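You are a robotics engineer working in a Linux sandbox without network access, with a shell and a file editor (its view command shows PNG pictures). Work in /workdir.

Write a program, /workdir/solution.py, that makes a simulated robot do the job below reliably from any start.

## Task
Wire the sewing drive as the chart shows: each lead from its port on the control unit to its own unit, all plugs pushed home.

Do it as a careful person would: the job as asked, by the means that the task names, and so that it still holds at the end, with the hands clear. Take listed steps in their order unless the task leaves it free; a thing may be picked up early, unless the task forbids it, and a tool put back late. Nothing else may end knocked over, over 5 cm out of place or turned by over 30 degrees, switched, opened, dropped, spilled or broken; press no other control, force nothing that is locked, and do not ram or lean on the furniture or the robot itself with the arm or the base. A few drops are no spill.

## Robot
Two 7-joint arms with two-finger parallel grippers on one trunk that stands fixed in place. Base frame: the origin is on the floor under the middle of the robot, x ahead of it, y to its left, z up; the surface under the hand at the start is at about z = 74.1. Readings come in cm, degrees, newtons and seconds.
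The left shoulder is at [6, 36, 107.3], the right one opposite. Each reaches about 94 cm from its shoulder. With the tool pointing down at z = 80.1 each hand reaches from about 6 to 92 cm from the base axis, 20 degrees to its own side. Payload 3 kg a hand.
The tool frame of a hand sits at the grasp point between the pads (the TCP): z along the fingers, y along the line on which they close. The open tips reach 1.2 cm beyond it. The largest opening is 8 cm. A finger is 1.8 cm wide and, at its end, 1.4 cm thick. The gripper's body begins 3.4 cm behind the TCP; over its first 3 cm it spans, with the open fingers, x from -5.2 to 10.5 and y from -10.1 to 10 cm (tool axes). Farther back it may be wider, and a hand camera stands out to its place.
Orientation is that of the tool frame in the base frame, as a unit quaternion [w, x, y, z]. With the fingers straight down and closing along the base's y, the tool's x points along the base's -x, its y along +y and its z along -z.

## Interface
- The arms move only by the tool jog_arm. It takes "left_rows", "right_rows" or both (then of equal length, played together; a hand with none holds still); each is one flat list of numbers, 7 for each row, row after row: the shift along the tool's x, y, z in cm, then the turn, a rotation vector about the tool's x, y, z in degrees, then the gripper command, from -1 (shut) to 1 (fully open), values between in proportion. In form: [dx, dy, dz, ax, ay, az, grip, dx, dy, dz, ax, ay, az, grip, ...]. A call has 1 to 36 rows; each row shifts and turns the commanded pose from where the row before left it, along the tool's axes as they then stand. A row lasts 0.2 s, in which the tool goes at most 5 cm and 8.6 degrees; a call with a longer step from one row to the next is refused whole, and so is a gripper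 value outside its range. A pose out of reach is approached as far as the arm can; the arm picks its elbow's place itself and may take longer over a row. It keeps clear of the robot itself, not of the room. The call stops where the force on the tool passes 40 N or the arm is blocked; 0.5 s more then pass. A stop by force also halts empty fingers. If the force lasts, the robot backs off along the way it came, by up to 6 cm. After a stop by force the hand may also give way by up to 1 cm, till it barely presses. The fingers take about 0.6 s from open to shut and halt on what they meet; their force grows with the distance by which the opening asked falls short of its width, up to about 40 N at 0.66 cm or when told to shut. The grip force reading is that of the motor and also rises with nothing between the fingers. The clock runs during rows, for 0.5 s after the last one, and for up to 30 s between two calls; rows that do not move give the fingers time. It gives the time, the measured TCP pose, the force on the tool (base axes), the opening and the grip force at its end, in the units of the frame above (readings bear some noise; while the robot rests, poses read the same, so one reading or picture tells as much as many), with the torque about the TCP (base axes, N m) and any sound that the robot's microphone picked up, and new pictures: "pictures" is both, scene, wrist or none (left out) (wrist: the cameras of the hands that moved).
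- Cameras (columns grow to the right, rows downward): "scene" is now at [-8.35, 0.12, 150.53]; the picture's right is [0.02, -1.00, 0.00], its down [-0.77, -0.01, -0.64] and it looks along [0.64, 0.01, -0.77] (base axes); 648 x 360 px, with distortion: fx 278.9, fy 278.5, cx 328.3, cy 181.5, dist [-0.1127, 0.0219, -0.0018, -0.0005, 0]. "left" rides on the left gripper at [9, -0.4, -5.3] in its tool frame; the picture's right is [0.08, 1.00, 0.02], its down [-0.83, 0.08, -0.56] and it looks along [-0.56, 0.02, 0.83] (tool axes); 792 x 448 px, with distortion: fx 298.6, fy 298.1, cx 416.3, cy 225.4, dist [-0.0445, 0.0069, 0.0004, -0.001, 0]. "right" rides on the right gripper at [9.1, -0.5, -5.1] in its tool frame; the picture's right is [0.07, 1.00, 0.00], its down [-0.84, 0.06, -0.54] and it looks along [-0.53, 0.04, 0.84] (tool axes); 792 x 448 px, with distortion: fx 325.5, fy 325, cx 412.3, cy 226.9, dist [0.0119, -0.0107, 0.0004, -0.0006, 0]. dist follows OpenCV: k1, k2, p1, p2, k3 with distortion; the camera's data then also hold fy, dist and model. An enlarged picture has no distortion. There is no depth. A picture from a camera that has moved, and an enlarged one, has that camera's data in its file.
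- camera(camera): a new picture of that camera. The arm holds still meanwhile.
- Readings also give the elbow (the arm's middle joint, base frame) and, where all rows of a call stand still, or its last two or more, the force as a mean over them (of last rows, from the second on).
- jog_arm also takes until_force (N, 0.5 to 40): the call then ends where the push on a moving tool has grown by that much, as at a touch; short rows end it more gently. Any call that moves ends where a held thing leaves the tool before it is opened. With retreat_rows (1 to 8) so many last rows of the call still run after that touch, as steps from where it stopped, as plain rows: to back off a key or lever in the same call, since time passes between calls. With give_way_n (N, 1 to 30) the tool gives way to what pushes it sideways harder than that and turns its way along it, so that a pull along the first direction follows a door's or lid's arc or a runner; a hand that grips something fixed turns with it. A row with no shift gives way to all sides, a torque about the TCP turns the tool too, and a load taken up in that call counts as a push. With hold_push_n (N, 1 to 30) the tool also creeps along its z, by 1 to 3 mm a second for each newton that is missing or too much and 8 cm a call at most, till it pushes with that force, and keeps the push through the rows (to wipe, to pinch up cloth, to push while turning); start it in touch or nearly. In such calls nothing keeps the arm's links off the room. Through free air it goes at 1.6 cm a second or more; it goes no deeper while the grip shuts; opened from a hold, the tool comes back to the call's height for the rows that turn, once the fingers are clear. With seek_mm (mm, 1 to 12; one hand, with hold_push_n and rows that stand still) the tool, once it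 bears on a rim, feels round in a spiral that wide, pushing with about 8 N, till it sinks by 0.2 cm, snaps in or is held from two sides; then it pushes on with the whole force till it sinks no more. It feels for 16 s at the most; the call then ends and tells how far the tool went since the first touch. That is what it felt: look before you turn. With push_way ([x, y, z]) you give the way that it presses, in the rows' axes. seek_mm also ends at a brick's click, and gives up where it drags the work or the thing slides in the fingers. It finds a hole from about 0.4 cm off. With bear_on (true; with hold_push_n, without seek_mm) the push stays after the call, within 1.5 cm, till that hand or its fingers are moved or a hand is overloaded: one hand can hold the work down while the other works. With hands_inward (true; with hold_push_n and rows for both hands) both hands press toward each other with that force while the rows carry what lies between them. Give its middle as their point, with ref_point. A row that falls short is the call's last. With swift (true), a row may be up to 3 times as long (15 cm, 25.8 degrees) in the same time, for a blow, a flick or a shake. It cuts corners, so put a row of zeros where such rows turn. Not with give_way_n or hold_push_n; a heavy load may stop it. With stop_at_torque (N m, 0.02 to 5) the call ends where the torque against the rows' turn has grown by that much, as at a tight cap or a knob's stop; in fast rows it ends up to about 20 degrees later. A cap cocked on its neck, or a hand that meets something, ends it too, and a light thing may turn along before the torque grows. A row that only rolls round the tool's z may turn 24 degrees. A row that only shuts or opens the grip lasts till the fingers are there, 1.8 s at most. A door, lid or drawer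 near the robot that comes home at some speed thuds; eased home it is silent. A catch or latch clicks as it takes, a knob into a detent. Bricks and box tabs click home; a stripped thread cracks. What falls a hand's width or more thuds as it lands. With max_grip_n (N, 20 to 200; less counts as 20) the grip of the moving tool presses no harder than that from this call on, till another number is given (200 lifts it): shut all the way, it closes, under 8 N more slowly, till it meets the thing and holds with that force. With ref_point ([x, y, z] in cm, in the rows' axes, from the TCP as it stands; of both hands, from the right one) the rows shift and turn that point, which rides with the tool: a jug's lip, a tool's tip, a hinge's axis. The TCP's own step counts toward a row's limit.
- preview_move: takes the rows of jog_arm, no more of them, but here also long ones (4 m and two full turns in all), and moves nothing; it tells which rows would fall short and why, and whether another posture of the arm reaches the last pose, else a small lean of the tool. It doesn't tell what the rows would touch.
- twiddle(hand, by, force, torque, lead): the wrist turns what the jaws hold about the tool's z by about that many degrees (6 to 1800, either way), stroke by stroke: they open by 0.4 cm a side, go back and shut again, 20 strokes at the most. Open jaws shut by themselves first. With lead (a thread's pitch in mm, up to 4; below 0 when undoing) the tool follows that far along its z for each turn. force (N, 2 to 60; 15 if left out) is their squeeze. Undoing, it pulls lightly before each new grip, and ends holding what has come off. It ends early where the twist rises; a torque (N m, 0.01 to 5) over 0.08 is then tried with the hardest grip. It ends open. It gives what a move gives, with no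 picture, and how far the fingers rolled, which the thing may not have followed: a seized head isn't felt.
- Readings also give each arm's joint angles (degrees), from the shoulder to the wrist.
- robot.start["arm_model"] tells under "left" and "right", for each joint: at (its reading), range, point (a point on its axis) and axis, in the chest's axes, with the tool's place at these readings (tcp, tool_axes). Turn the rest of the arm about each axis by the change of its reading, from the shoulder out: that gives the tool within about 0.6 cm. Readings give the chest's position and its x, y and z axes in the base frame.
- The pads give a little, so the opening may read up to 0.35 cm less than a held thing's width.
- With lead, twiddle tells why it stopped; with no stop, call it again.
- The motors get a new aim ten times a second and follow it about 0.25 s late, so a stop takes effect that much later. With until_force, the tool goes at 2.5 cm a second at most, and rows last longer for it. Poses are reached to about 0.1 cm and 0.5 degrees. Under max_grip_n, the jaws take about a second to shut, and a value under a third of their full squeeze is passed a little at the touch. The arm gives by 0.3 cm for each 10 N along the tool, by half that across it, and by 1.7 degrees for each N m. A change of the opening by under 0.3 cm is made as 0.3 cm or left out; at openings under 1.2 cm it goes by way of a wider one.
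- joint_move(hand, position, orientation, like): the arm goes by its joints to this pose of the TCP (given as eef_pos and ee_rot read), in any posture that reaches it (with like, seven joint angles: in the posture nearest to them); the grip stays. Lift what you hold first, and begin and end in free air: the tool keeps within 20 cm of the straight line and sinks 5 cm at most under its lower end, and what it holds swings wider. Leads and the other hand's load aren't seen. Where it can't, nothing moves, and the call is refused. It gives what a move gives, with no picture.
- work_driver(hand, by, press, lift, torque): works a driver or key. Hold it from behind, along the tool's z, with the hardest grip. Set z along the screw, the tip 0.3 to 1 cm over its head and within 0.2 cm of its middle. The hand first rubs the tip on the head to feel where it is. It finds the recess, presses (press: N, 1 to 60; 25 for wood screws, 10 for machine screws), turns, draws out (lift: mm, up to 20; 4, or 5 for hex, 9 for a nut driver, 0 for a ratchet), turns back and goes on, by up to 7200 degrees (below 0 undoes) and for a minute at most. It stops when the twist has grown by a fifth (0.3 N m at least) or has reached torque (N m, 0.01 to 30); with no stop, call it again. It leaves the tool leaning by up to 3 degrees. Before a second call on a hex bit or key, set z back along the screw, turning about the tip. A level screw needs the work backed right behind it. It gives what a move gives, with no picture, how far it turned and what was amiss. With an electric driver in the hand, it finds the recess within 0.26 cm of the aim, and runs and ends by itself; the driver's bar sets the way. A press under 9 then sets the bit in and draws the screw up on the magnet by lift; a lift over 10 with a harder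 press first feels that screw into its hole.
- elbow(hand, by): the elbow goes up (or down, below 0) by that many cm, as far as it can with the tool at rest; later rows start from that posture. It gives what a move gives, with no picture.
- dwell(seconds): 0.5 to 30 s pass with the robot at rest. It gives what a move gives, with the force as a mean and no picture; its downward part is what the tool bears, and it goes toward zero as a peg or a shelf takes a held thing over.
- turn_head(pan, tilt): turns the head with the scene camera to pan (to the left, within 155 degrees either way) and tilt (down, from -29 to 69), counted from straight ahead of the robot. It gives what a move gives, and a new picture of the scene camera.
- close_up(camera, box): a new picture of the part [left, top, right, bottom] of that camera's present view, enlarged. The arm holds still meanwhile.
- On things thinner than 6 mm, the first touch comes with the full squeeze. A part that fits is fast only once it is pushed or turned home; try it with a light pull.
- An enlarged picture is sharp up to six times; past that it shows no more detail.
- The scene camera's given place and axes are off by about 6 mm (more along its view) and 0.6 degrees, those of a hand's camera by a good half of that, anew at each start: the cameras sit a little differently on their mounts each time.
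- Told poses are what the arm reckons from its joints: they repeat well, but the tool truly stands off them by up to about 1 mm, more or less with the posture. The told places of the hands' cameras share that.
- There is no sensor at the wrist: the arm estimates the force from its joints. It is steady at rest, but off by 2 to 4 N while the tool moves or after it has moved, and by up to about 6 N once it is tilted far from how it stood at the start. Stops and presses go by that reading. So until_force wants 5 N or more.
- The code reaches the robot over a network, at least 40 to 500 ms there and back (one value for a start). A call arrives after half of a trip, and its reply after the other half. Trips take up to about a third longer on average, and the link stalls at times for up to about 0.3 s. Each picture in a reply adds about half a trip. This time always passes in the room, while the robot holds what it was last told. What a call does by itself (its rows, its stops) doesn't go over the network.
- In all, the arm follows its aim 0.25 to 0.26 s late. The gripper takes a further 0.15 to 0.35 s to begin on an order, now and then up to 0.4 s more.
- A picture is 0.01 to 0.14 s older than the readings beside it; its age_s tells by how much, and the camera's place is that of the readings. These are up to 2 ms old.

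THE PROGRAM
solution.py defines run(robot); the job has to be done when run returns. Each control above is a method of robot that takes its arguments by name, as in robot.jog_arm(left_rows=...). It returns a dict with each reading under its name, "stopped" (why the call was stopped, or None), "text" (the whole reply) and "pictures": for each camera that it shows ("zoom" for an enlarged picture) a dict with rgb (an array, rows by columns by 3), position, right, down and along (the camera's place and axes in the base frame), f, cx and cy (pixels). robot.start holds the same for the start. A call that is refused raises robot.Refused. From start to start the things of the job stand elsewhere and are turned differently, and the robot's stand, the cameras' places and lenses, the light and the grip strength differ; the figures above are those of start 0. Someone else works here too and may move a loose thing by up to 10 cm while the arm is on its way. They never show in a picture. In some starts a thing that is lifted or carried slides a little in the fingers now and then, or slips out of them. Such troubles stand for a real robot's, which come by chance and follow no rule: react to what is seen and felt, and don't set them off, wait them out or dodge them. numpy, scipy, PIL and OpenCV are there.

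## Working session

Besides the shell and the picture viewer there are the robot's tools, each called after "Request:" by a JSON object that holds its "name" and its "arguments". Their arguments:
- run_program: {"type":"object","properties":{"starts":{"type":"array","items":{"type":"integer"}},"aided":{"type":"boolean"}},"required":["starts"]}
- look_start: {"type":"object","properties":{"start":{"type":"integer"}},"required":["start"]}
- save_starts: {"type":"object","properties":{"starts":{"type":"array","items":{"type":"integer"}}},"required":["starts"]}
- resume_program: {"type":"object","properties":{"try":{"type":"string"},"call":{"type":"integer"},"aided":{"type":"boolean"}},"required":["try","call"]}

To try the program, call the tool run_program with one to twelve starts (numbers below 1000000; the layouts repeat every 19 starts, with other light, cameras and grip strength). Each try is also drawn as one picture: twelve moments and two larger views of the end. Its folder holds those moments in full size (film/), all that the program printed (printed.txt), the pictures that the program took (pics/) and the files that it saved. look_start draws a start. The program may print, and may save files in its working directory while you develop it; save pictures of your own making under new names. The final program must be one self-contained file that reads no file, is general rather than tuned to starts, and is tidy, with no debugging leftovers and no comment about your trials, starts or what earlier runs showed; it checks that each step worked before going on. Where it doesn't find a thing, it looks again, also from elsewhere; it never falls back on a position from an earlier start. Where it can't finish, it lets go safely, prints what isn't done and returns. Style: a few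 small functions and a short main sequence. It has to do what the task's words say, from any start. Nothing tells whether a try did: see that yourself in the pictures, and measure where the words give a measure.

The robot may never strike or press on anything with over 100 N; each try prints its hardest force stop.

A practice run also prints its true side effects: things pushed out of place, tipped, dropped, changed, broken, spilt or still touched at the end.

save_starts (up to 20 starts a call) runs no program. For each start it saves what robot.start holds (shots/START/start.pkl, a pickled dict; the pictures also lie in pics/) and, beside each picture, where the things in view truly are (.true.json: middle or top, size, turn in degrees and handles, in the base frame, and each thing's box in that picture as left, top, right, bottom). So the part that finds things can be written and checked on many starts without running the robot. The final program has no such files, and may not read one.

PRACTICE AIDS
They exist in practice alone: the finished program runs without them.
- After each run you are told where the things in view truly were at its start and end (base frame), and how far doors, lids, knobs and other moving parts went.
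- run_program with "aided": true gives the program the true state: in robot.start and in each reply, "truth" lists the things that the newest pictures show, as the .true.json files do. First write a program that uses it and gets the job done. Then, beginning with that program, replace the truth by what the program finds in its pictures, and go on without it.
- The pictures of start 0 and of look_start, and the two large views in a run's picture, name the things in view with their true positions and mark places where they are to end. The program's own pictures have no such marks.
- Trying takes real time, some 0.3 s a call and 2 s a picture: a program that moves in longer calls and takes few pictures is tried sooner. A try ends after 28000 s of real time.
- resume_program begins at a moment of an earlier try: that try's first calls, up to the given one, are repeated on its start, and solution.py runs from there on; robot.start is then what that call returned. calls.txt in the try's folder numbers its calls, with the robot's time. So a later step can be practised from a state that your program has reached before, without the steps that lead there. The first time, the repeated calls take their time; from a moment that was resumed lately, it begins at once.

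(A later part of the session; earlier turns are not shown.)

Request:
{"name": "run_program", "arguments": {"starts": [100,101,102,103,104,105,106,107,108,109,110,111], "aided": false}}

```text
start 100: the program ran to its end; ended at 1194 s after 667 calls; force stops 0; side effects: none; picture: runs/035_start100/film.png
truly, at the start (base frame, cm): red lead middle [46.8, -25.5, 74.5]; red plug middle [47.2, -11.8, 74.9], turned -9.0 degrees; red plug middle [54.7, -17.3, 74.9], turned -14.0 degrees; green lead middle [39.0, 13.1, 74.5]; green plug middle [35.6, 3.6, 74.9], turned -28.0 degrees; green plug middle [39.9, 1.3, 74.9], turned -29.0 degrees; yellow lead middle [34.6, 37.2, 74.5]; yellow plug middle [31.1, 25.8, 74.9], turned -10.0 degrees; yellow plug middle [36.2, 24.8, 74.9], turned 12.0 degrees; blue lead middle [44.4, 35.0, 74.5]; blue plug middle [44.6, 21.9, 74.9], turned 2.0 degrees; blue plug middle [47.8, 24.4, 74.9], turned -1.0 degrees; white lead middle [37.3, -23.9, 74.5]; white plug middle [33.7, -13.4, 74.9], turned 1.0 degrees; white plug middle [37.7, -11.1, 74.9], turned 5.0 degrees; wiring chart middle [78.1, 40.5, 88.4], turned -96.0 degrees
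truly, at the end (base frame, cm): red lead middle [59.1, 23.8, 83.8]; red plug middle [50.2, 14.7, 80.9], turned 86.0 degrees; red plug middle [55.1, 35.3, 80.4], turned 101.0 degrees; green lead middle [60.0, 17.2, 83.4]; green plug middle [55.8, 24.4, 79.7], turned -87.0 degrees; green plug middle [50.3, 10.6, 80.8], turned -87.0 degrees; yellow lead middle [58.9, 3.2, 81.5]; yellow plug middle [50.6, 6.5, 80.7], turned -87.0 degrees; yellow plug middle [60.0, 7.1, 81.8], turned -87.0 degrees; blue lead middle [61.1, -2.0, 84.7]; blue plug middle [50.8, 2.5, 80.7], turned -87.0 degrees; blue plug middle [57.8, -11.6, 78.6], turned -86.0 degrees; white lead middle [57.0, -12.5, 82.4]; white plug middle [51.1, -1.6, 80.9], turned 91.0 degrees; white plug middle [58.3, -23.1, 79.4], turned 33.0 degrees; wiring chart middle [78.1, 40.5, 88.4], turned -96.0 degrees

start 101: the program ran to its end; ended at 1810 s after 847 calls; force stops 0; side effects: none; picture: runs/035_start101/film.png
truly, at the start (base frame, cm): red lead middle [50.2, -51.0, 74.0]; red plug middle [46.9, -38.6, 74.4], turned 0.0 degrees; red plug middle [51.7, -40.0, 74.4], turned 25.0 degrees; green lead middle [37.2, -9.7, 74.0]; green plug middle [37.1, -19.7, 74.4], turned 32.0 degrees; green plug middle [41.4, -22.7, 74.4], turned 25.0 degrees; yellow lead middle [36.9, 21.9, 74.0]; yellow plug middle [35.5, 10.0, 74.4], turned -2.0 degrees; yellow plug middle [41.0, 10.0, 74.4], turned 17.0 degrees; blue lead middle [44.1, 18.5, 74.2]; blue plug middle [49.5, 4.5, 74.4], turned 12.0 degrees; blue plug middle [52.4, 14.6, 74.4], turned 19.0 degrees; white lead middle [44.1, -41.0, 74.0]; white plug middle [37.7, -32.9, 74.4], turned 63.0 degrees; white plug middle [45.6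, -30.8, 74.4], turned 69.0 degrees; wiring chart middle [81.6, 10.1, 86.1], turned -78.0 degrees
truly, at the end (base frame, cm): red lead middle [59.7, 3.2, 82.5]; red plug middle [59.0, 14.8, 80.0], turned 82.0 degrees; red plug middle [53.1, -5.5, 80.6], turned 32.0 degrees; green lead middle [55.2, -2.9, 82.1]; green plug middle [53.2, -9.6, 80.3], turned -89.0 degrees; green plug middle [59.1, 3.8, 79.3], turned -90.0 degrees; yellow lead middle [60.9, -10.2, 80.9]; yellow plug middle [62.5, -13.6, 81.4], turned -89.0 degrees; yellow plug middle [53.2, -13.7, 80.3], turned -90.0 degrees; blue lead middle [63.4, -23.1, 83.2]; blue plug middle [53.3, -17.9, 80.4], turned -89.0 degrees; blue plug middle [59.5, -32.2, 78.2], turned -89.0 degrees; white lead middle [57.6, -33.3, 81.2]; white plug middle [53.3, -22.0, 80.5], turned 156.0 degrees; white plug middle [59.4, -43.7, 78.9], turned 23.0 degrees

start 102: the program ran to its end; ended at 1288 s after 653 calls; force stops 0; side effects: none; picture: runs/035_start102/film.png
truly, at the start (base frame, cm): red lead middle [43.0, -40.7, 75.3]; red plug middle [49.7, -30.2, 75.6], turned -56.0 degrees; red plug middle [51.5, -34.4, 75.6], turned -35.0 degrees; green lead middle [42.5, -4.2, 75.2]; green plug middle [44.5, -5.7, 75.6], turned 12.0 degrees; green plug middle [48.3, -15.2, 75.6], turned -6.0 degrees; yellow lead middle [44.3, 22.5, 75.3]; yellow plug middle [39.9, 10.1, 75.6], turned -12.0 degrees; yellow plug middle [44.8, 11.9, 75.6], turned -19.0 degrees; blue lead middle [48.2, 18.1, 75.2]; blue plug middle [42.4, 7.9, 75.6], turned -3.0 degrees; blue plug middle [51.7, 5.2, 75.6], turned 10.0 degrees; white lead middle [43.1, -32.1, 75.2]; white plug middle [42.0, -20.6, 75.6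], turned -12.0 degrees; white plug middle [43.9, -20.6, 75.6], turned 12.0 degrees; wiring chart middle [84.6, 19.8, 87.4], turned -96.0 degrees
truly, at the end (base frame, cm): red lead middle [63.1, 4.8, 83.1]; red plug middle [64.1, 16.2, 80.4], turned 78.0 degrees; red plug middle [56.1, -4.6, 80.9], turned 42.0 degrees; green lead middle [61.0, -4.3, 79.6]; green plug middle [55.9, -8.2, 80.7], turned -94.0 degrees; green plug middle [63.4, 5.2, 79.8], turned -94.0 degrees; yellow lead middle [63.4, -9.9, 81.8]; yellow plug middle [65.6, -12.5, 81.7], turned -93.0 degrees; yellow plug middle [55.6, -11.8, 80.8], turned -93.0 degrees; blue lead middle [65.1, -21.2, 83.9]; blue plug middle [55.4, -15.4, 80.7], turned -94.0 degrees; blue plug middle [61.1, -30.7, 78.9], turned -93.0 degrees; white lead middle [63.8, -29.5, 84.5]; white plug middle [60.6, -42.2, 79.5], turned 70.0 degrees; white plug middle [55.2, -19.0, 80.9], turned 96.0 degrees; wiring chart middle [84.6, 19.8, 87.4], turned -96.0 degrees

start 103: the program ran to its end; ended at 1322 s after 666 calls; force stops 0; side effects: none; picture: runs/035_start103/film.png
truly, at the start (base frame, cm): red lead middle [58.1, -28.8, 73.4]; red plug middle [58.3, -20.5, 73.9], turned -1.0 degrees; red plug middle [54.7, -15.5, 73.8], turned 33.0 degrees; green lead middle [53.7, 12.6, 73.4]; green plug middle [44.8, 3.9, 73.8], turned -45.0 degrees; green plug middle [48.7, 2.5, 73.8], turned -39.0 degrees; yellow lead middle [47.2, 37.4, 73.4]; yellow plug middle [43.0, 25.4, 73.8], turned -7.0 degrees; yellow plug middle [47.9, 25.9, 73.8], turned -18.0 degrees; blue lead middle [61.4, 35.7, 73.4]; blue plug middle [55.5, 27.2, 73.8], turned -10.0 degrees; blue plug middle [60.4, 22.0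, 73.8], turned -3.0 degrees; white lead middle [51.1, -32.0, 73.4]; white plug middle [42.5, -22.5, 73.8], turned 24.0 degrees; white plug middle [52.4, -19.3, 73.8], turned 17.0 degrees; wiring chart middle [87.5, 28.6, 86.5], turned -99.0 degrees
truly, at the end (base frame, cm): red lead middle [67.9, 17.8, 81.5]; red plug middle [66.1, 29.3, 79.1], turned 26.0 degrees; red plug middle [60.0, 8.6, 79.6], turned 78.0 degrees; green lead middle [69.8, 8.6, 83.2]; green plug middle [66.3, 18.3, 78.4], turned -89.0 degrees; green plug middle [60.1, 4.7, 79.4], turned -89.0 degrees; yellow lead middle [65.7, -4.0, 81.4]; yellow plug middle [60.2, 0.8, 79.4], turned -89.0 degrees; yellow plug middle [69.7, 0.9, 80.4], turned -89.0 degrees; blue lead middle [70.4, -8.3, 83.4]; blue plug middle [60.2, -3.1, 79.4], turned -89.0 degrees; blue plug middle [66.7, -17.6, 77.4], turned -89.0 degrees; white lead middle [64.6, -17.1, 81.3]; white plug middle [60.2, -7.0, 79.6], turned 84.0 degrees; white plug middle [66.8, -29.1, 78.1], turned 28.0 degrees; wiring chart middle [87.5, 28.6, 86.5], turned -99.0 degrees
Setback: the hanging red plug is not to be seen.
Setback: the hanging red plug is not to be seen.

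start 104: the program ran to its end; ended at 1405 s after 653 calls; force stops 2, the hardest at 43 N; side effects: none; picture: runs/035_start104/film.png
truly, at the start (base frame, cm): red lead middle [57.9, -44.2, 74.4]; red plug middle [64.6, -32.4, 74.7], turned -46.0 degrees; red plug middle [68.2, -40.3, 74.7], turned -59.0 degrees; green lead middle [58.1, -9.9, 74.4]; green plug middle [53.2, -20.5, 74.7], turned -21.0 degrees; green plug middle [57.7, -22.2, 74.7], turned -21.0 degrees; yellow lead middle [60.6, 17.0, 74.5]; yellow plug middle [54.8, 4.9, 74.7], turned -18.0 degrees; yellow plug middle [59.2, 7.3, 74.8], turned -39.0 degrees; blue lead middle [65.3, 10.5, 74.4]; blue plug middle [62.0, -1.1, 74.7], turned -5.0 degrees; blue plug middle [66.8, -1.5, 74.7], turned -5.0 degrees; white lead middle [47.9, -49.5, 74.5]; white plug middle [53.3, -39.9, 74.7], turned -10.0 degrees; white plug middle [50.8, -38.1, 74.7], turned -20.0 degrees
truly, at the end (base frame, cm): red lead middle [76.6, -4.2, 84.0]; red plug middle [78.4, 9.1, 79.7], turned 92.0 degrees; red plug middle [69.5, -11.3, 80.1], turned 20.0 degrees; green lead middle [75.7, -10.6, 80.6]; green plug middle [69.1, -14.9, 79.9], turned -97.0 degrees; green plug middle [77.2, -1.9, 79.0], turned -97.0 degrees; yellow lead middle [78.5, -14.3, 82.3]; yellow plug middle [68.7, -18.5, 80.0], turned -97.0 degrees; yellow plug middle [78.5, -19.6, 80.9], turned -96.0 degrees; blue lead middle [70.8, -27.5, 82.0]; blue plug middle [73.1, -37.6, 78.1], turned -96.0 degrees; blue plug middle [68.3, -22.1, 80.0], turned -96.0 degrees; white lead middle [75.9, -36.9, 82.8]; white plug middle [72.1, -49.0, 78.7], turned 93.0 degrees; white plug middle [67.8, -25.7, 80.1], turned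 56.0 degrees

start 105: the program ran to its end; ended at 1292 s after 667 calls; force stops 0; side effects: none; picture: runs/035_start105/film.png
truly, at the start (base frame, cm): red lead middle [58.0, -33.0, 75.2]; red plug middle [58.2, -19.8, 75.7], turned -7.0 degrees; red plug middle [63.0, -23.1, 75.7], turned -6.0 degrees; green lead middle [48.6, 5.7, 75.2]; green plug middle [47.3, -4.0, 75.7], turned 8.0 degrees; green plug middle [52.1, -3.3, 75.7], turned 8.0 degrees; yellow lead middle [46.9, 24.9, 75.2]; yellow plug middle [44.6, 12.8, 75.7], turned 1.0 degrees; yellow plug middle [49.4, 12.8, 75.7], turned 0.0 degrees; blue lead middle [53.8, 28.4, 75.2]; blue plug middle [57.0, 16.2, 75.7], turned 30.0 degrees; blue plug middle [61.1, 18.7, 75.7], turned 31.0 degrees; white lead middle [48.3, -29.5, 75.2]; white plug middle [45.7, -17.2, 75.7], turned 4.0 degrees; white plug middle [53.3, -18.3, 75.7], turned -9.0 degrees
truly, at the end (base frame, cm): red lead middle [70.9, 13.6, 85.5]; red plug middle [61.6, 4.7, 81.7], turned 73.0 degrees; red plug middle [67.1, 25.1, 81.2], turned 110.0 degrees; green lead middle [68.5, 5.1, 82.2]; green plug middle [61.6, 0.6, 81.5], turned -88.0 degrees; green plug middle [67.4, 14.2, 80.5], turned -89.0 degrees; yellow lead middle [69.4, -0.1, 82.3]; yellow plug middle [71.1, -3.2, 82.6], turned -88.0 degrees; yellow plug middle [61.7, -3.4, 81.6], turned -88.0 degrees; blue lead middle [72.0, -12.3, 84.9]; blue plug middle [61.9, -7.6, 81.5], turned -88.0 degrees; blue plug middle [68.4, -21.8, 79.4], turned -88.0 degrees; white lead middle [68.0, -23.0, 83.2]; white plug middle [62.0, -11.7, 81.7], turned 96.0 degrees; white plug middle [68.6, -33.3, 80.1], turned 17.0 degrees

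start 106: the program ran to its end; ended at 1454 s after 814 calls; force stops 2, the hardest at 72 N; side effects: none; picture: runs/035_start106/film.png
truly, at the start (base frame, cm): red lead middle [66.2, -50.1, 74.1]; red plug middle [61.3, -38.9, 74.5], turned 44.0 degrees; red plug middle [65.6, -38.7, 74.6], turned 22.0 degrees; green lead middle [53.2, -5.9, 74.0]; green plug middle [50.7, -16.1, 74.5], turned 46.0 degrees; green plug middle [58.5, -18.5, 74.5], turned 4.0 degrees; yellow lead middle [62.0, 18.4, 74.7]; yellow plug middle [52.0, 11.3, 74.5], turned -61.0 degrees; yellow plug middle [58.9, 8.3, 74.8], turned -13.0 degrees; blue lead middle [65.9, 18.8, 74.2]; blue plug middle [61.9, 5.6, 74.5], turned -5.0 degrees; blue plug middle [71.1, 7.9, 74.5], turned 3.0 degrees; white lead middle [54.3, -40.9, 74.0]; white plug middle [51.5, -28.7, 74.5], turned -8.0 degrees; white plug middle [60.0, -29.3, 74.5], turned -8.0 degrees
truly, at the end (base frame, cm): red lead middle [77.5, 3.1, 83.4]; red plug middle [67.7, -4.5, 80.7], turned 103.0 degrees; red plug middle [75.0, 15.0, 80.2], turned 57.0 degrees; green lead middle [73.9, -4.1, 80.7]; green plug middle [67.3, -8.7, 80.5], turned -94.0 degrees; green plug middle [74.3, 4.0, 79.4], turned -94.0 degrees; yellow lead middle [74.8, -9.2, 81.7]; yellow plug middle [67.0, -13.0, 80.5], turned -94.0 degrees; yellow plug middle [76.2, -13.5, 81.6], turned 86.0 degrees; blue lead middle [76.5, -23.1, 83.6]; blue plug middle [66.7, -17.2, 80.5], turned -94.0 degrees; blue plug middle [71.8, -31.9, 78.4], turned -93.0 degrees; white lead middle [69.6, -31.8, 82.2]; white plug middle [66.4, -21.4, 80.7], turned 74.0 degrees; white plug middle [70.6, -43.3, 79.1], turned 35.0 degrees
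Setback: stopped in row 1 (right hand): the force on the tool passed its limit at 72 N (the readings are from after the stop); the commanded pose is now the measured one.

start 107: the program ran to its end; ended at 1475 s after 729 calls; force stops 0; side effects: none; picture: runs/035_start107/film.png
truly, at the start (base frame, cm): red lead middle [59.3, -37.9, 74.3]; red plug middle [55.3, -26.4, 74.8], turned 8.0 degrees; red plug middle [62.4, -25.7, 74.8], turned -10.0 degrees; green lead middle [52.2, 8.1, 74.3]; green plug middle [49.2, 1.5, 74.8], turned -33.0 degrees; green plug middle [53.2, -1.2, 74.8], turned -33.0 degrees; yellow lead middle [50.5, 31.0, 74.3]; yellow plug middle [49.8, 19.2, 74.8], turned 14.0 degrees; yellow plug middle [55.4, 19.0, 74.8], turned 15.0 degrees; blue lead middle [69.3, 33.0, 74.3]; blue plug middle [62.9, 22.8, 74.8], turned -29.0 degrees; blue plug middle [64.6, 21.6, 74.8], turned -24.0 degrees; white lead middle [55.5, -25.1, 74.4]; white plug middle [52.4, -16.6, 74.8], turned 52.0 degrees; white plug middle [49.7, -13.6, 74.8], turned 6.0 degrees
truly, at the end (base frame, cm): red lead middle [72.2, 14.4, 83.3]; red plug middle [72.0, 26.2, 80.3], turned 82.0 degrees; red plug middle [64.6, 6.4, 80.9], turned 16.0 degrees; green lead middle [73.8, 7.4, 83.6]; green plug middle [71.4, 15.3, 79.6], turned -94.0 degrees; green plug middle [64.4, 2.3, 80.7], turned -94.0 degrees; yellow lead middle [72.0, 1.6, 80.8]; yellow plug middle [73.4, -2.3, 81.7], turned -93.0 degrees; yellow plug middle [64.2, -1.8, 80.7], turned -94.0 degrees; blue lead middle [71.6, -11.7, 80.3]; blue plug middle [69.1, -20.6, 78.6], turned -94.0 degrees; blue plug middle [63.9, -6.0, 80.7], turned -94.0 degrees; white lead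 middle [71.3, -19.3, 82.2]; white plug middle [63.6, -10.1, 80.9], turned -159.0 degrees; white plug middle [68.1, -32.2, 79.3], turned 55.0 degrees
Setback: the grip on the blue plug failed.
Setback: stopped in row 13 (right hand): the held thing left the tool; the commanded pose is now the measured one.

start 108: the program ran to its end; ended at 1126 s after 625 calls; force stops 0; side effects: none; picture: runs/035_start108/film.png
truly, at the start (base frame, cm): red lead middle [48.2, -31.2, 74.8]; red plug middle [52.2, -25.0, 75.2], turned -55.0 degrees; red plug middle [52.4, -17.7, 75.2], turned -15.0 degrees; green lead middle [40.9, -2.0, 74.8]; green plug middle [38.8, -13.7, 75.2], turned -1.0 degrees; green plug middle [43.1, -14.2, 75.2], turned 2.0 degrees; yellow lead middle [48.9, 34.8, 74.9]; yellow plug middle [40.6, 24.8, 75.2], turned -10.0 degrees; yellow plug middle [54.6, 22.0, 75.2], turned 4.0 degrees; blue lead middle [48.9, 26.8, 74.8]; blue plug middle [43.8, 15.8, 75.2], turned -14.0 degrees; blue plug middle [48.4, 14.7, 75.2], turned -14.0 degrees; white lead middle [46.4, -32.7, 74.9]; white plug middle [38.1, -25.9, 75.1], turned 19.0 degrees; white plug middle [45.4, -18.7, 75.2], turned 7.0 degrees; wiring chart middle [87.5, 25.9, 87.8], turned -89.0 degrees
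truly, at the end (base frame, cm): red lead middle [66.6, 14.9, 82.9]; red plug middle [65.2, 27.1, 80.3], turned 140.0 degrees; red plug middle [57.8, 6.6, 80.8], turned 23.0 degrees; green lead middle [67.8, 6.7, 84.9]; green plug middle [64.7, 16.1, 79.6], turned -93.0 degrees; green plug middle [57.6, 2.8, 80.6], turned -92.0 degrees; yellow lead middle [66.7, 4.1, 83.5]; yellow plug middle [57.4, -1.0, 80.6], turned -93.0 degrees; yellow plug middle [67.1, -1.5, 81.6], turned -92.0 degrees; blue lead middle [57.5, -12.9, 82.3]; blue plug middle [63.0, -19.8, 78.6], turned -92.0 degrees; blue plug middle [57.3, -4.8, 80.6], turned -93.0 degrees; white lead middle [61.5, -19.4, 82.3]; white plug middle [57.1, -8.6, 80.8], turned 56.0 degrees; white plug middle [62.5, -31.3, 79.3], turned 45.0 degrees; wiring chart middle [87.5, 25.9, 87.8], turned -89.0 degrees

start 109: the program ran to its end; ended at 1192 s after 633 calls; force stops 0; side effects: none; picture: runs/035_start109/film.png
truly, at the start (base frame, cm): red lead middle [37.9, -46.3, 74.7]; red plug middle [47.8, -36.6, 75.1], turned -59.0 degrees; red plug middle [47.3, -43.5, 75.1], turned -65.0 degrees; green lead middle [40.9, -8.8, 74.7]; green plug middle [39.0, -21.6, 75.1], turned -6.0 degrees; green plug middle [43.8, -19.6, 75.1], turned -10.0 degrees; yellow lead middle [39.8, 17.0, 74.7]; yellow plug middle [37.4, 6.6, 75.1], turned 8.0 degrees; yellow plug middle [39.7, 4.1, 75.1], turned -2.0 degrees; blue lead middle [55.0, 19.9, 74.8]; blue plug middle [45.8, 10.5, 75.1], turned -31.0 degrees; blue plug middle [54.7, 7.6, 75.2], turned -22.0 degrees; white lead middle [28.1, -46.5, 74.6]; white plug middle [33.5, -35.1, 75.1], turned -31.0 degrees; white plug middle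 [35.9, -38.5, 75.1], turned -31.0 degrees
truly, at the end (base frame, cm): red lead middle [59.9, -2.1, 82.6]; red plug middle [59.1, 10.8, 80.3], turned 79.0 degrees; red plug middle [50.8, -9.3, 80.8], turned 36.0 degrees; green lead middle [55.1, -6.2, 82.2]; green plug middle [50.4, -13.1, 80.6], turned -96.0 degrees; green plug middle [58.1, -0.2, 79.6], turned -96.0 degrees; yellow lead middle [59.5, -12.6, 83.2]; yellow plug middle [50.0, -17.0, 80.6], turned -94.0 degrees; yellow plug middle [59.6, -17.9, 81.6], turned -95.0 degrees; blue lead middle [59.2, -26.9, 83.8]; blue plug middle [49.7, -20.8, 80.6], turned -96.0 degrees; blue plug middle [54.6, -36.0, 78.7], turned -95.0 degrees; white lead middle [53.2, -34.4, 81.2]; white plug middle [49.3, -24.6, 80.8], turned 150.0 degrees; white plug middle [53.6, -47.4, 79.4], turned 97.0 degrees

start 110: the program ran to its end; ended at 1460 s after 656 calls; force stops 0; side effects: none; picture: runs/035_start110/film.png
truly, at the start (base frame, cm): red lead middle [44.0, -41.7, 74.9]; red plug middle [48.8, -29.8, 75.1], turned -14.0 degrees; red plug middle [51.0, -34.9, 75.1], turned 8.0 degrees; green lead middle [42.5, 0.3, 74.6]; green plug middle [43.3, -11.4, 75.1], turned 13.0 degrees; green plug middle [47.8, -11.4, 75.1], turned 23.0 degrees; yellow lead middle [36.0, 26.4, 74.6]; yellow plug middle [37.5, 13.5, 75.1], turned 24.0 degrees; yellow plug middle [41.4, 16.4, 75.1], turned 1.0 degrees; blue lead middle [51.2, 27.7, 74.6]; blue plug middle [46.9, 15.8, 75.1], turned 0.0 degrees; blue plug middle [54.7, 15.5, 75.1], turned 0.0 degrees; white lead middle [43.2, -36.3, 74.8]; white plug middle [38.4, -25.0, 75.1], turned 2.0 degrees; white plug middle [43.5, -24.7, 75.1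], turned 41.0 degrees; wiring chart middle [88.2, 20.6, 87.9], turned -98.0 degrees
truly, at the end (base frame, cm): red lead middle [60.0, 12.4, 83.4]; red plug middle [60.1, 23.6, 80.7], turned 87.0 degrees; red plug middle [54.2, 3.4, 81.2], turned 20.0 degrees; green lead middle [61.1, 4.1, 81.4]; green plug middle [54.2, -0.8, 81.0], turned -89.0 degrees; green plug middle [60.2, 12.6, 80.0], turned -89.0 degrees; yellow lead middle [62.0, -0.8, 81.2]; yellow plug middle [63.6, -4.8, 82.1], turned -89.0 degrees; yellow plug middle [54.3, -4.9, 81.0], turned -90.0 degrees; blue lead middle [64.5, -14.2, 84.3]; blue plug middle [54.4, -9.1, 81.0], turned -90.0 degrees; blue plug middle [60.6, -23.4, 78.9], turned -89.0 degrees; white lead middle [57.7, -24.0, 82.4]; white plug middle [54.4, -13.3, 81.2], turned 61.0 degrees; white plug middle [60.5, -34.9, 79.6], turned 64.0 degrees

start 111: the program ran to its end; ended at 3413 s after 1710 calls; force stops 0; side effects: none; picture: runs/035_start111/film.png
truly, at the start (base frame, cm): red lead middle [51.6, -40.1, 74.3]; red plug middle [47.8, -28.3, 74.6], turned 27.0 degrees; red plug middle [52.3, -29.0, 74.6], turned 16.0 degrees; green lead middle [41.2, 3.3, 74.3]; green plug middle [42.5, -5.4, 74.6], turned 18.0 degrees; green plug middle [45.4, -7.2, 74.6], turned 4.0 degrees; yellow lead middle [35.1, 26.1, 74.3]; yellow plug middle [35.2, 15.8, 74.6], turned 20.0 degrees; yellow plug middle [39.4, 13.6, 74.6], turned 17.0 degrees; blue lead middle [51.0, 21.0, 74.3]; blue plug middle [44.2, 14.4, 74.6], turned 2.0 degrees; blue plug middle [49.9, 6.6, 74.6], turned -12.0 degrees; white lead middle [47.2, -35.7, 74.5]; white plug middle [40.4, -27.0, 74.6], turned 22.0 degrees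; white plug middle [45.2, -23.0, 74.6], turned 14.0 degrees
truly, at the end (base frame, cm): red lead middle [61.3, 8.3, 81.2]; red plug middle [53.1, -1.4, 80.1], turned 81.0 degrees; red plug middle [57.5, 20.2, 79.6], turned 105.0 degrees; green lead middle [60.3, 3.1, 80.0]; green plug middle [53.5, -5.2, 79.9], turned -84.0 degrees; green plug middle [58.6, 9.3, 78.9], turned 97.0 degrees; yellow lead middle [61.2, -5.7, 80.8]; yellow plug middle [63.8, -7.8, 80.8], turned -84.0 degrees; yellow plug middle [53.9, -8.9, 79.9], turned -84.0 degrees; blue lead middle [61.7, -17.4, 80.5]; blue plug middle [62.4, -26.5, 78.0], turned -84.0 degrees; blue plug middle [54.3, -12.4, 79.9], turned -84.0 degrees; white lead middle [60.1, -26.0, 81.8]; white plug middle [54.6, -16.0, 80.1], turned 87.0 degrees; white plug middle [63.9, -37.9, 78.6], turned 34.0 degrees
Setback: the fingers missed the hanging green plug.
Setback: the fingers missed the hanging green plug.
Setback: the fingers missed the hanging green plug.
Setback: the fingers missed the hanging green plug.
Setback: the fingers missed the hanging green plug.
Setback: the fingers missed the hanging green plug.
Setback: the grip on the green plug failed.
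Setback: the grip on the green plug failed.
Setback: the fingers missed the hanging green plug.
Setback: the fingers missed the hanging green plug.
Setback: the fingers missed the hanging green plug.
Setback: the fingers missed the hanging green plug.
Setback: the fingers missed the hanging green plug.
Setback: the fingers missed the hanging green plug.
```

```bash
cd /workdir; ls runs/035_start106 runs/035_start106/film; grep -n -i "stop\|limit" runs/035_start106/calls.txt | head -20; head -5 runs/035_start106/calls.txt
```

```text
runs/035_start106:
calls.txt
film
film.png
pics
printed.txt
solution.py

runs/035_start106/film:
00_0s.png
01_50s.png
02_104s.png
03_150s.png
04_214s.png
05_347s.png
06_489s.png
07_744s.png
08_876s.png
09_1023s.png
10_1261s.png
11_1454s.png
1 1.2 s turn_head
2 4.1 s jog_arm
3 4.2 s close_up
4 4.4 s close_up
5 4.6 s camera
```

View /workdir/runs/035_start106/film.png

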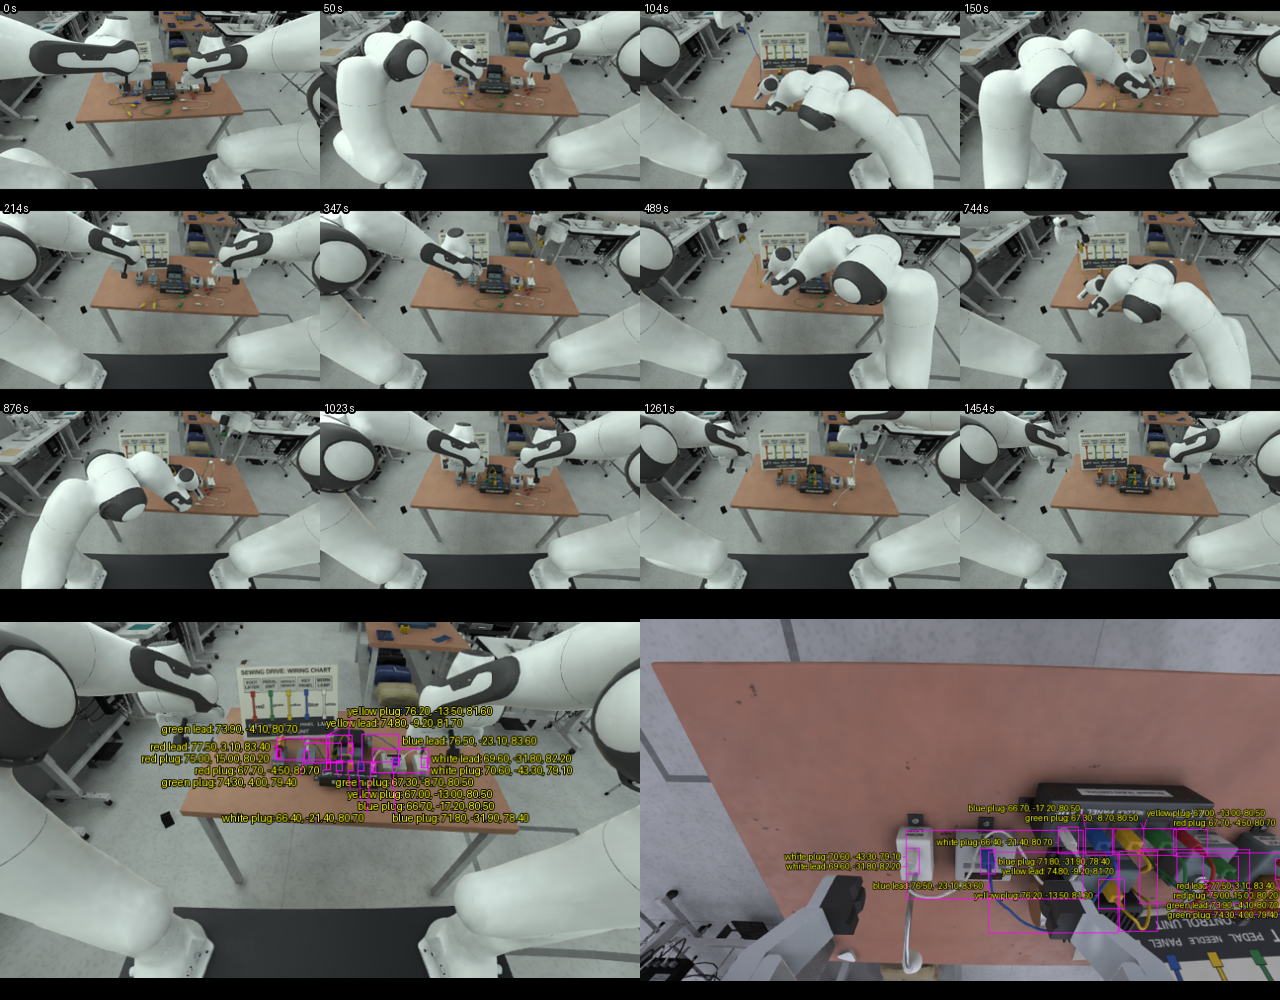

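```bash
cd /workdir; cat runs/035_start106/printed.txt; cat runs/035_start107/printed.txt; cat src/a_core.py src/b_robot.py
```

```text
Setback: stopped in row 1 (right hand): the force on the tool passed its limit at 72 N (the readings are from after the stop); the commanded pose is now the measured one.
Setback: the grip on the blue plug failed.
Setback: stopped in row 13 (right hand): the held thing left the tool; the commanded pose is now the measured one.
"""Wires the sewing drive as its chart shows."""
import contextlib
import copy
import itertools

import cv2
import numpy as np
from scipy.optimize import least_squares
from scipy.spatial.transform import Rotation

inverse, norm = np.linalg.inv, np.linalg.norm
RANDOM = np.random.default_rng(0)


class Setback(Exception):
    """A step did not work."""


def attempt(step, *arguments):
    """Runs a step and tells whether it worked."""
    try:
        step(*arguments)
    except Setback as setback:
        print(f'Setback: {setback}.')
        debug_setback(setback)
        return False
    return True


# Geometry. Poses are 4 x 4 matrices, in cm.

def at(x=0.0, y=0.0, z=0.0):
    pose = np.eye(4)
    pose[:3, 3] = x, y, z
    return pose


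def nudges(steps):
    """Poses from rows of a shift and a rotation vector in degrees."""
    poses = np.tile(np.eye(4), (len(steps), 1, 1))
    poses[:, :3, 3] = steps[:, :3]
    poses[:, :3, :3] = Rotation.from_rotvec(steps[:, 3:], degrees=True).as_matrix()
    return poses


def turn(x=0.0, y=0.0, z=0.0):
    return nudges(np.array([[0, 0, 0, x, y, z]], float))[0]


def apply(pose, points):
    return np.asarray(points) @ np.swapaxes(pose[..., :3, :3], -1, -2) + pose[..., None, :3, 3]


def apart(pose, other):
    return norm((pose - other)[:3, 3])


def heading(vector):
    return np.degrees(np.arctan2(vector[1], vector[0]))


def angles(pose):
    """Its turns about z, then x, then y."""
    return Rotation.from_matrix(pose[:3, :3]).as_euler('ZXY', degrees=True)


def grid(*axes):
    return np.array(list(itertools.product(*axes)), float)


def prism(section, bottom, top, spacing=0.3, taper=1.0):
    """Points on the edges of a prism along z: each with its edge's direction and the normals of the two faces there."""
    up, edges = np.array([0, 0, 1.0]), []
    corners = np.c_[section, np.zeros(len(section))]
    for a, b, c in zip(corners, np.roll(corners, -1, 0), np.roll(corners, -2, 0)):
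        face, following = np.cross(b - a, up), np.cross(c - b, up)
        low, high = np.array([a, b]) + bottom * up, taper * np.array([a, b]) + top * up
        edges += [(low[1], high[1], face, following), (*high, up, face), (*low, face, -up)]
    return outline(edges, spacing)


def outline(edges, spacing):
    """Sample points on edges (from, to, normal of the face on the left, normal of the face on the right)."""
    return np.array([(a + (b - a) * (i + 0.5) / count, (b - a) / count, left, right)
                     for a, b, left, right in np.array(edges, float)
                     for count in [int(np.ceil(norm(b - a) / spacing))] for i in range(count)], np.float32)


def ring(radius, corners):
    arcs = (np.arange(corners) + 0.5) * 2 * np.pi / corners
    return radius * np.c_[np.cos(arcs), np.sin(arcs)]


def oblong(x, y):
    return np.array([(x, y), (-x, y), (-x, -y), (x, -y)]) / 2


DOWN = turn(y=180)


# Vision.

class View:
    """A picture with its camera, undistorted and white-balanced."""

    def __init__(self, picture, shift=0.0, gain=1.0):
        lens = np.array([[picture['f'], 0, picture['cx'] - 0.5],
                         [0, picture.get('fy', picture['f']), picture['cy'] - 0.5], [0, 0, 1]])
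        rgb = cv2.undistort(np.asarray(picture['rgb']), lens, np.array(picture.get('dist', np.zeros(5)), float))
        self.rgb = cv2.GaussianBlur(np.float32(rgb * gain), (0, 0), 0.7) + 1
        self.eye = np.float32(picture['position'] + shift)
        self.matrix = np.float32(lens @ [picture['right'], picture['down'], picture['along']])

    def pixels(self, points):
        seen = (np.float32(points) - self.eye) @ self.matrix.T
        return seen[..., :2] / np.maximum(seen[..., 2:], 0.1)

    def colours(self, points):
        """The colours at a table of points; not a number outside the picture."""
        return cv2.remap(self.rgb, self.pixels(points), None, cv2.INTER_LINEAR, borderValue=[np.nan] * 3)

    def across(self, shape, poses, gap):
        """For each pose of a shape: the colours just inside and outside its silhouette, and each sample's share of it."""
        axes = np.float32(np.swapaxes(poses[:, :3, :3], 1, 2))
        points, along, left, right = (shape[:, i] @ axes for i in range(4))
        points += poses[:, None, :3, 3]
        rays = points - self.eye
        facing = np.float32((left * rays).sum(-1) < 0) - ((right * rays).sum(-1) < 0)
        outward = np.cross(rays, along) * facing[..., None]
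        length = norm(outward, axis=-1) + 1e-6
        outward *= (gap * np.resize(np.float32([0.5, 1, 2]), len(shape)) / length)[..., None]
        return self.colours(points - outward), self.colours(points + outward), length / length.sum(1, keepdims=True)


def darker_inside(views, shape, poses, gap):
    """How much darker the pictures are just inside a shape's outline than outside it."""
    total = 1
    for view in views:
        inside, outside, share = view.across(shape, poses, gap)
        contrast = np.tanh(2 * np.log(outside.sum(-1) / inside.sum(-1)))
        total = total * np.nansum(share * contrast, 1).clip(0.01)
    return total ** (1 / len(views))


def search(score, seeds, spread, gaps, rounds=12):
    """The best pose near the seeds, and its score: random guesses round the best so far, ever finer."""
    pool = np.reshape(seeds, (-1, 4, 4))
    for gap, size in zip(np.geomspace(*gaps, rounds), np.geomspace(1, 0.04, rounds)):
        if len(pool) > 12:
            pool = pool[np.argsort(-score(pool, gap))[:12]]
        steps = RANDOM.normal(size=(240, 6)) * spread * size * (RANDOM.random((240, 6)) < 0.7)
        pool = np.concatenate([pool, RANDOM.choice(pool, 240) @ nudges(steps)])
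    scores = score(pool, gaps[1])
    return pool[scores.argmax()], scores.max()


def pad_borders():
    """Where the dark pads meet the light fingers of the wide open hand, in the tool frame."""
    edges = []
    for side in (1, -1):
        for ends in ([(0.87, 4.95, 0.85), (0.87, 4.95, -0.5)], [(0.8, 4.83, -0.55), (-0.7, 4.83, -0.55)]):
            edges.append((*(np.array(ends) * [1, side, 1])[::-side], (1, 0, 0), (0, 0, 0)))
    return outline(edges, 0.08)


# The robot.

class Rig:
    """The robot, its newest readings and its two hands."""

    def __init__(self, robot):
        self.robot, self.readings = robot, robot.start
        self.hands = Hand(self, 'left', 1), Hand(self, 'right', -1)

    def other(self, hand):
        return self.hands[hand is self.hands[0]]

    def call(self, control, **arguments):
        try:
            return getattr(self.robot, control)(**arguments)
        except self.robot.Refused as refusal:
            raise Setback(refusal) from refusal

    def jog(self, rows, **options):
        """Plays rows for one hand or both, till something stops them."""
        for first in range(0, len(next(iter(rows.values()))), 36):
            part = {f'{hand.name}_rows': np.ravel(own[first:first + 36]).tolist() for hand, own in rows.items()}
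            self.readings = self.call('jog_arm', **part, **options)
            if self.readings['stopped'] or 'short' in self.readings['text']:
                break

    def move(self, *waypoints, **options):
        """Moves that have to arrive."""
        self.head_for(*waypoints, **options)
        for hand, goal in waypoints[-1].items():
            hand.check_arrival(goal)

    def head_for(self, *waypoints, step=4.0, **options):
        """Straight moves through waypoints, each a dict that gives the same hands a pose."""
        poses = {hand: hand.pose for hand in waypoints[0]}
        rows = {hand: [] for hand in poses}
        for goals in waypoints:
            changes = {hand: inverse(poses[hand]) @ goals[hand] for hand in poses}
            turns = {hand: hand.turn_between(poses[hand], goals[hand]) for hand in poses}
            count = 1 + int(max(max(norm(changes[hand][:3, 3]) / step, norm(turns[hand]) / 8) for hand in poses))
            for hand, i in itertools.product(poses, range(count)):
                shift = (turn(*-turns[hand] * i / count) @ changes[hand])[:3, 3] / count
                rows[hand].append([*shift, *turns[hand] / count, hand.opening / 4 - 1])
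            poses = goals
        self.jog(rows, **options)

    def close_up(self, camera, pixels):
        """An enlarged picture of that part of a camera's view which holds these pixels."""
        size = np.array(self.robot.start['pictures'][camera]['rgb'].shape[1::-1])
        half = size * np.clip((np.ptp(pixels, axis=0) / size).max(), 1 / 6, 1) / 2
        middle = np.clip((pixels.min(0) + pixels.max(0)) / 2, half, size - half)
        box = np.rint([*middle - half, *middle + half]).astype(int).tolist()
        return self.call('close_up', camera=camera, box=box)['pictures']['zoom']


class Hand:
    """One arm with its gripper and camera."""

    def __init__(self, rig, name, side):
        self.rig, self.name, self.side = rig, name, side
        self.shoulder = np.array([6, 36 * side])
        self.opening, self.plug, self.ready, self.since = 8.0, np.eye(4), False, 0.0
        self.first_view, self.first_pose = View(rig.robot.start['pictures'][name]), self.pose
        self.camera_error, self.gain = np.zeros(3), 1.0

    def reading(self, name):
        return self.rig.readings[f'{self.name}_{name}']

    @property
    def pose(self):
        pose = at(*self.reading('eef_pos'))
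        pose[:3, :3] = Rotation.from_quat(np.roll(self.reading('ee_rot'), -1)).as_matrix()
        return pose

    def reach(self, pose):
        """How far a pose is from the shoulder, seen from above."""
        return norm(pose[:2, 3] - self.shoulder)

    def within_reach(self, pose):
        """The pose, shifted to where the upright tool is neither too near the shoulder nor too far from it."""
        return at(*(pose[:2, 3] - self.shoulder) * (np.clip(self.reach(pose), 32, 77) / self.reach(pose) - 1)) @ pose

    def wrist(self, pose):
        """How far the wrist is wound in a pose, from the middle of its range."""
        return (self.side * heading(pose[:, 0]) + 45) % 360 - 180

    def turn_between(self, start, goal):
        """The rotation vector from one pose to another, the way round that the wrist can go."""
        vector = Rotation.from_matrix((inverse(start) @ goal)[:3, :3]).as_rotvec(degrees=True)
        winding = self.side * (self.wrist(goal) - self.wrist(start))
        return vector * (1 - 360 / norm(vector)) if abs(winding - start[2, :3] @ vector) > 200 else vector

    def move(self, *poses, **options):
        self.rig.move(*({self: pose} for pose in poses), **options)

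    @property
    def holds(self):
        return self.opening == 0 and self.reading('grip_width') > 0.1

    @property
    def cord_ahead(self):
        """Whether the held plug's cord leaves the fingers on the side away from the camera."""
        return self.plug[0, 2] < 0

    def feel(self, pose, force, step=0.4):
        """Goes slowly toward a pose till it meets this force, and tells how far short it stopped."""
        self.rig.head_for({self: pose}, step=step, until_force=force)
        return apart(self.pose, pose)

    def posture(self, pose):
        """Joint angles that reach a pose with the arm little twisted, and how far they are from the joints' ends."""
        model = self.rig.robot.start['arm_model'][self.name]
        pivots, ranges = np.add(model['point'], self.rig.robot.start['chest position']), np.array(model['range'])

        def faults(joints):
            tool = np.eye(4)
            for pivot, axis, change in zip(pivots, np.array(model['axis']), joints - model['at']):
                tool = tool @ at(*pivot) @ turn(*axis * change) @ at(*-pivot)
            miss = (tool @ self.first_pose - pose) * (30, 30, 30, 1)
            return np.r_[miss.ravel(), joints[[2, 4]] / 150, (2 * (joints - ranges.mean(1)) / np.ptp(ranges, axis=1)) ** 12]
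        inward = -self.side * heading(pose[:2, 3] - self.shoulder)
        best = least_squares(faults, [inward, 20, 0, 110, 0, 20, self.wrist(pose) + inward - 45], ftol=1e-3).x
        return best, np.min([best - ranges[:, 0], ranges[:, 1] - best])

    def glide(self, goal):
        """Goes straight to a pose: where it can, in short joint moves, which bring the arm into an easy posture."""
        start, joints = self.pose, np.array(self.reading('joint angles'))
        posture, room = self.posture(goal)
        change = posture - joints
        if room < 2 or self.holds and np.abs(change[[2, 4]]).max() > 130:
            return self.move(goal, step=2.5)
        for part in np.linspace(0, 1, 2 + int(np.abs(change).max() / 35))[1:]:
            pose = at(*part * (goal - start)[:3, 3]) @ start @ turn(*part * self.turn_between(start, goal))
            orientation = np.roll(Rotation.from_matrix(pose[:3, :3]).as_quat(), 1)
            try:
                self.rig.readings = self.rig.call('joint_move', hand=self.name, position=pose[:3, 3].tolist(),
                                                  orientation=orientation.tolist(), like=(joints + part * change).tolist())
            except Setback:
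                return self.move(goal, step=2.5)
            self.check_arrival(pose)

    def check_arrival(self, goal):
        miss = inverse(goal) @ self.pose
        if self.rig.readings['stopped'] or norm(miss[:3, 3]) > 1.5 or np.trace(miss) < 3.99:
            raise Setback(self.rig.readings['stopped'] or f'the {self.name} hand did not get there')

    def travel(self, *poses, **options):
        """Moves through free air; where its joints are wound up, it goes on in another posture."""
        try:
            self.move(*poses, **options)
        except Setback:
            if self.rig.readings['stopped']:
                raise
            self.glide(poses[-1])

    def set_opening(self, opening):
        self.opening, self.ready, self.since = opening, False, self.rig.readings['time']
        self.rig.jog({self: [[0.0] * 6 + [opening / 4 - 1]]})

    def look(self, place, size):
        """A view of a box of this size round a pose."""
        corners = apply(place, grid([-0.5, 0.5], [-0.5, 0.5], [-0.5, 0.5]) * size)
        in_tool = apply(inverse(self.pose), corners) - self.camera_error
        picture = self.rig.close_up(self.name, self.first_view.pixels(apply(self.first_pose, in_tool)))
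        return View(picture, self.pose[:3, :3] @ self.camera_error, self.gain)

    def calibrate(self):
        """Corrects the camera's told place and its colour cast by the look of the hand's own fingers."""
        self.camera_error, self.gain = np.zeros(3), 1.0
        view, borders, span = self.look(self.pose, (3, 14, 3)), pad_borders(), np.linspace(-1.4, 1.4, 15)
        seeds = self.pose @ nudges(grid(span, span, span, [0], [0], [0]))
        seen, score = search(lambda poses, gap: darker_inside([view], borders, poses, gap),
                             seeds, (0.15, 0.15, 0.15, 0, 0, 0), (0.15, 0.02))
        if score < 0.45:
            raise Setback(f'the {self.name} camera does not show its fingers')
        self.camera_error = (inverse(seen) @ self.pose)[:3, 3]
        grey = np.nanmedian(view.colours(apply(seen, grid([0.87], [-5.2, 5.2], [-0.2, 0.2, 0.6]))[None])[0], 0)
        self.gain = grey.mean() / grey
```

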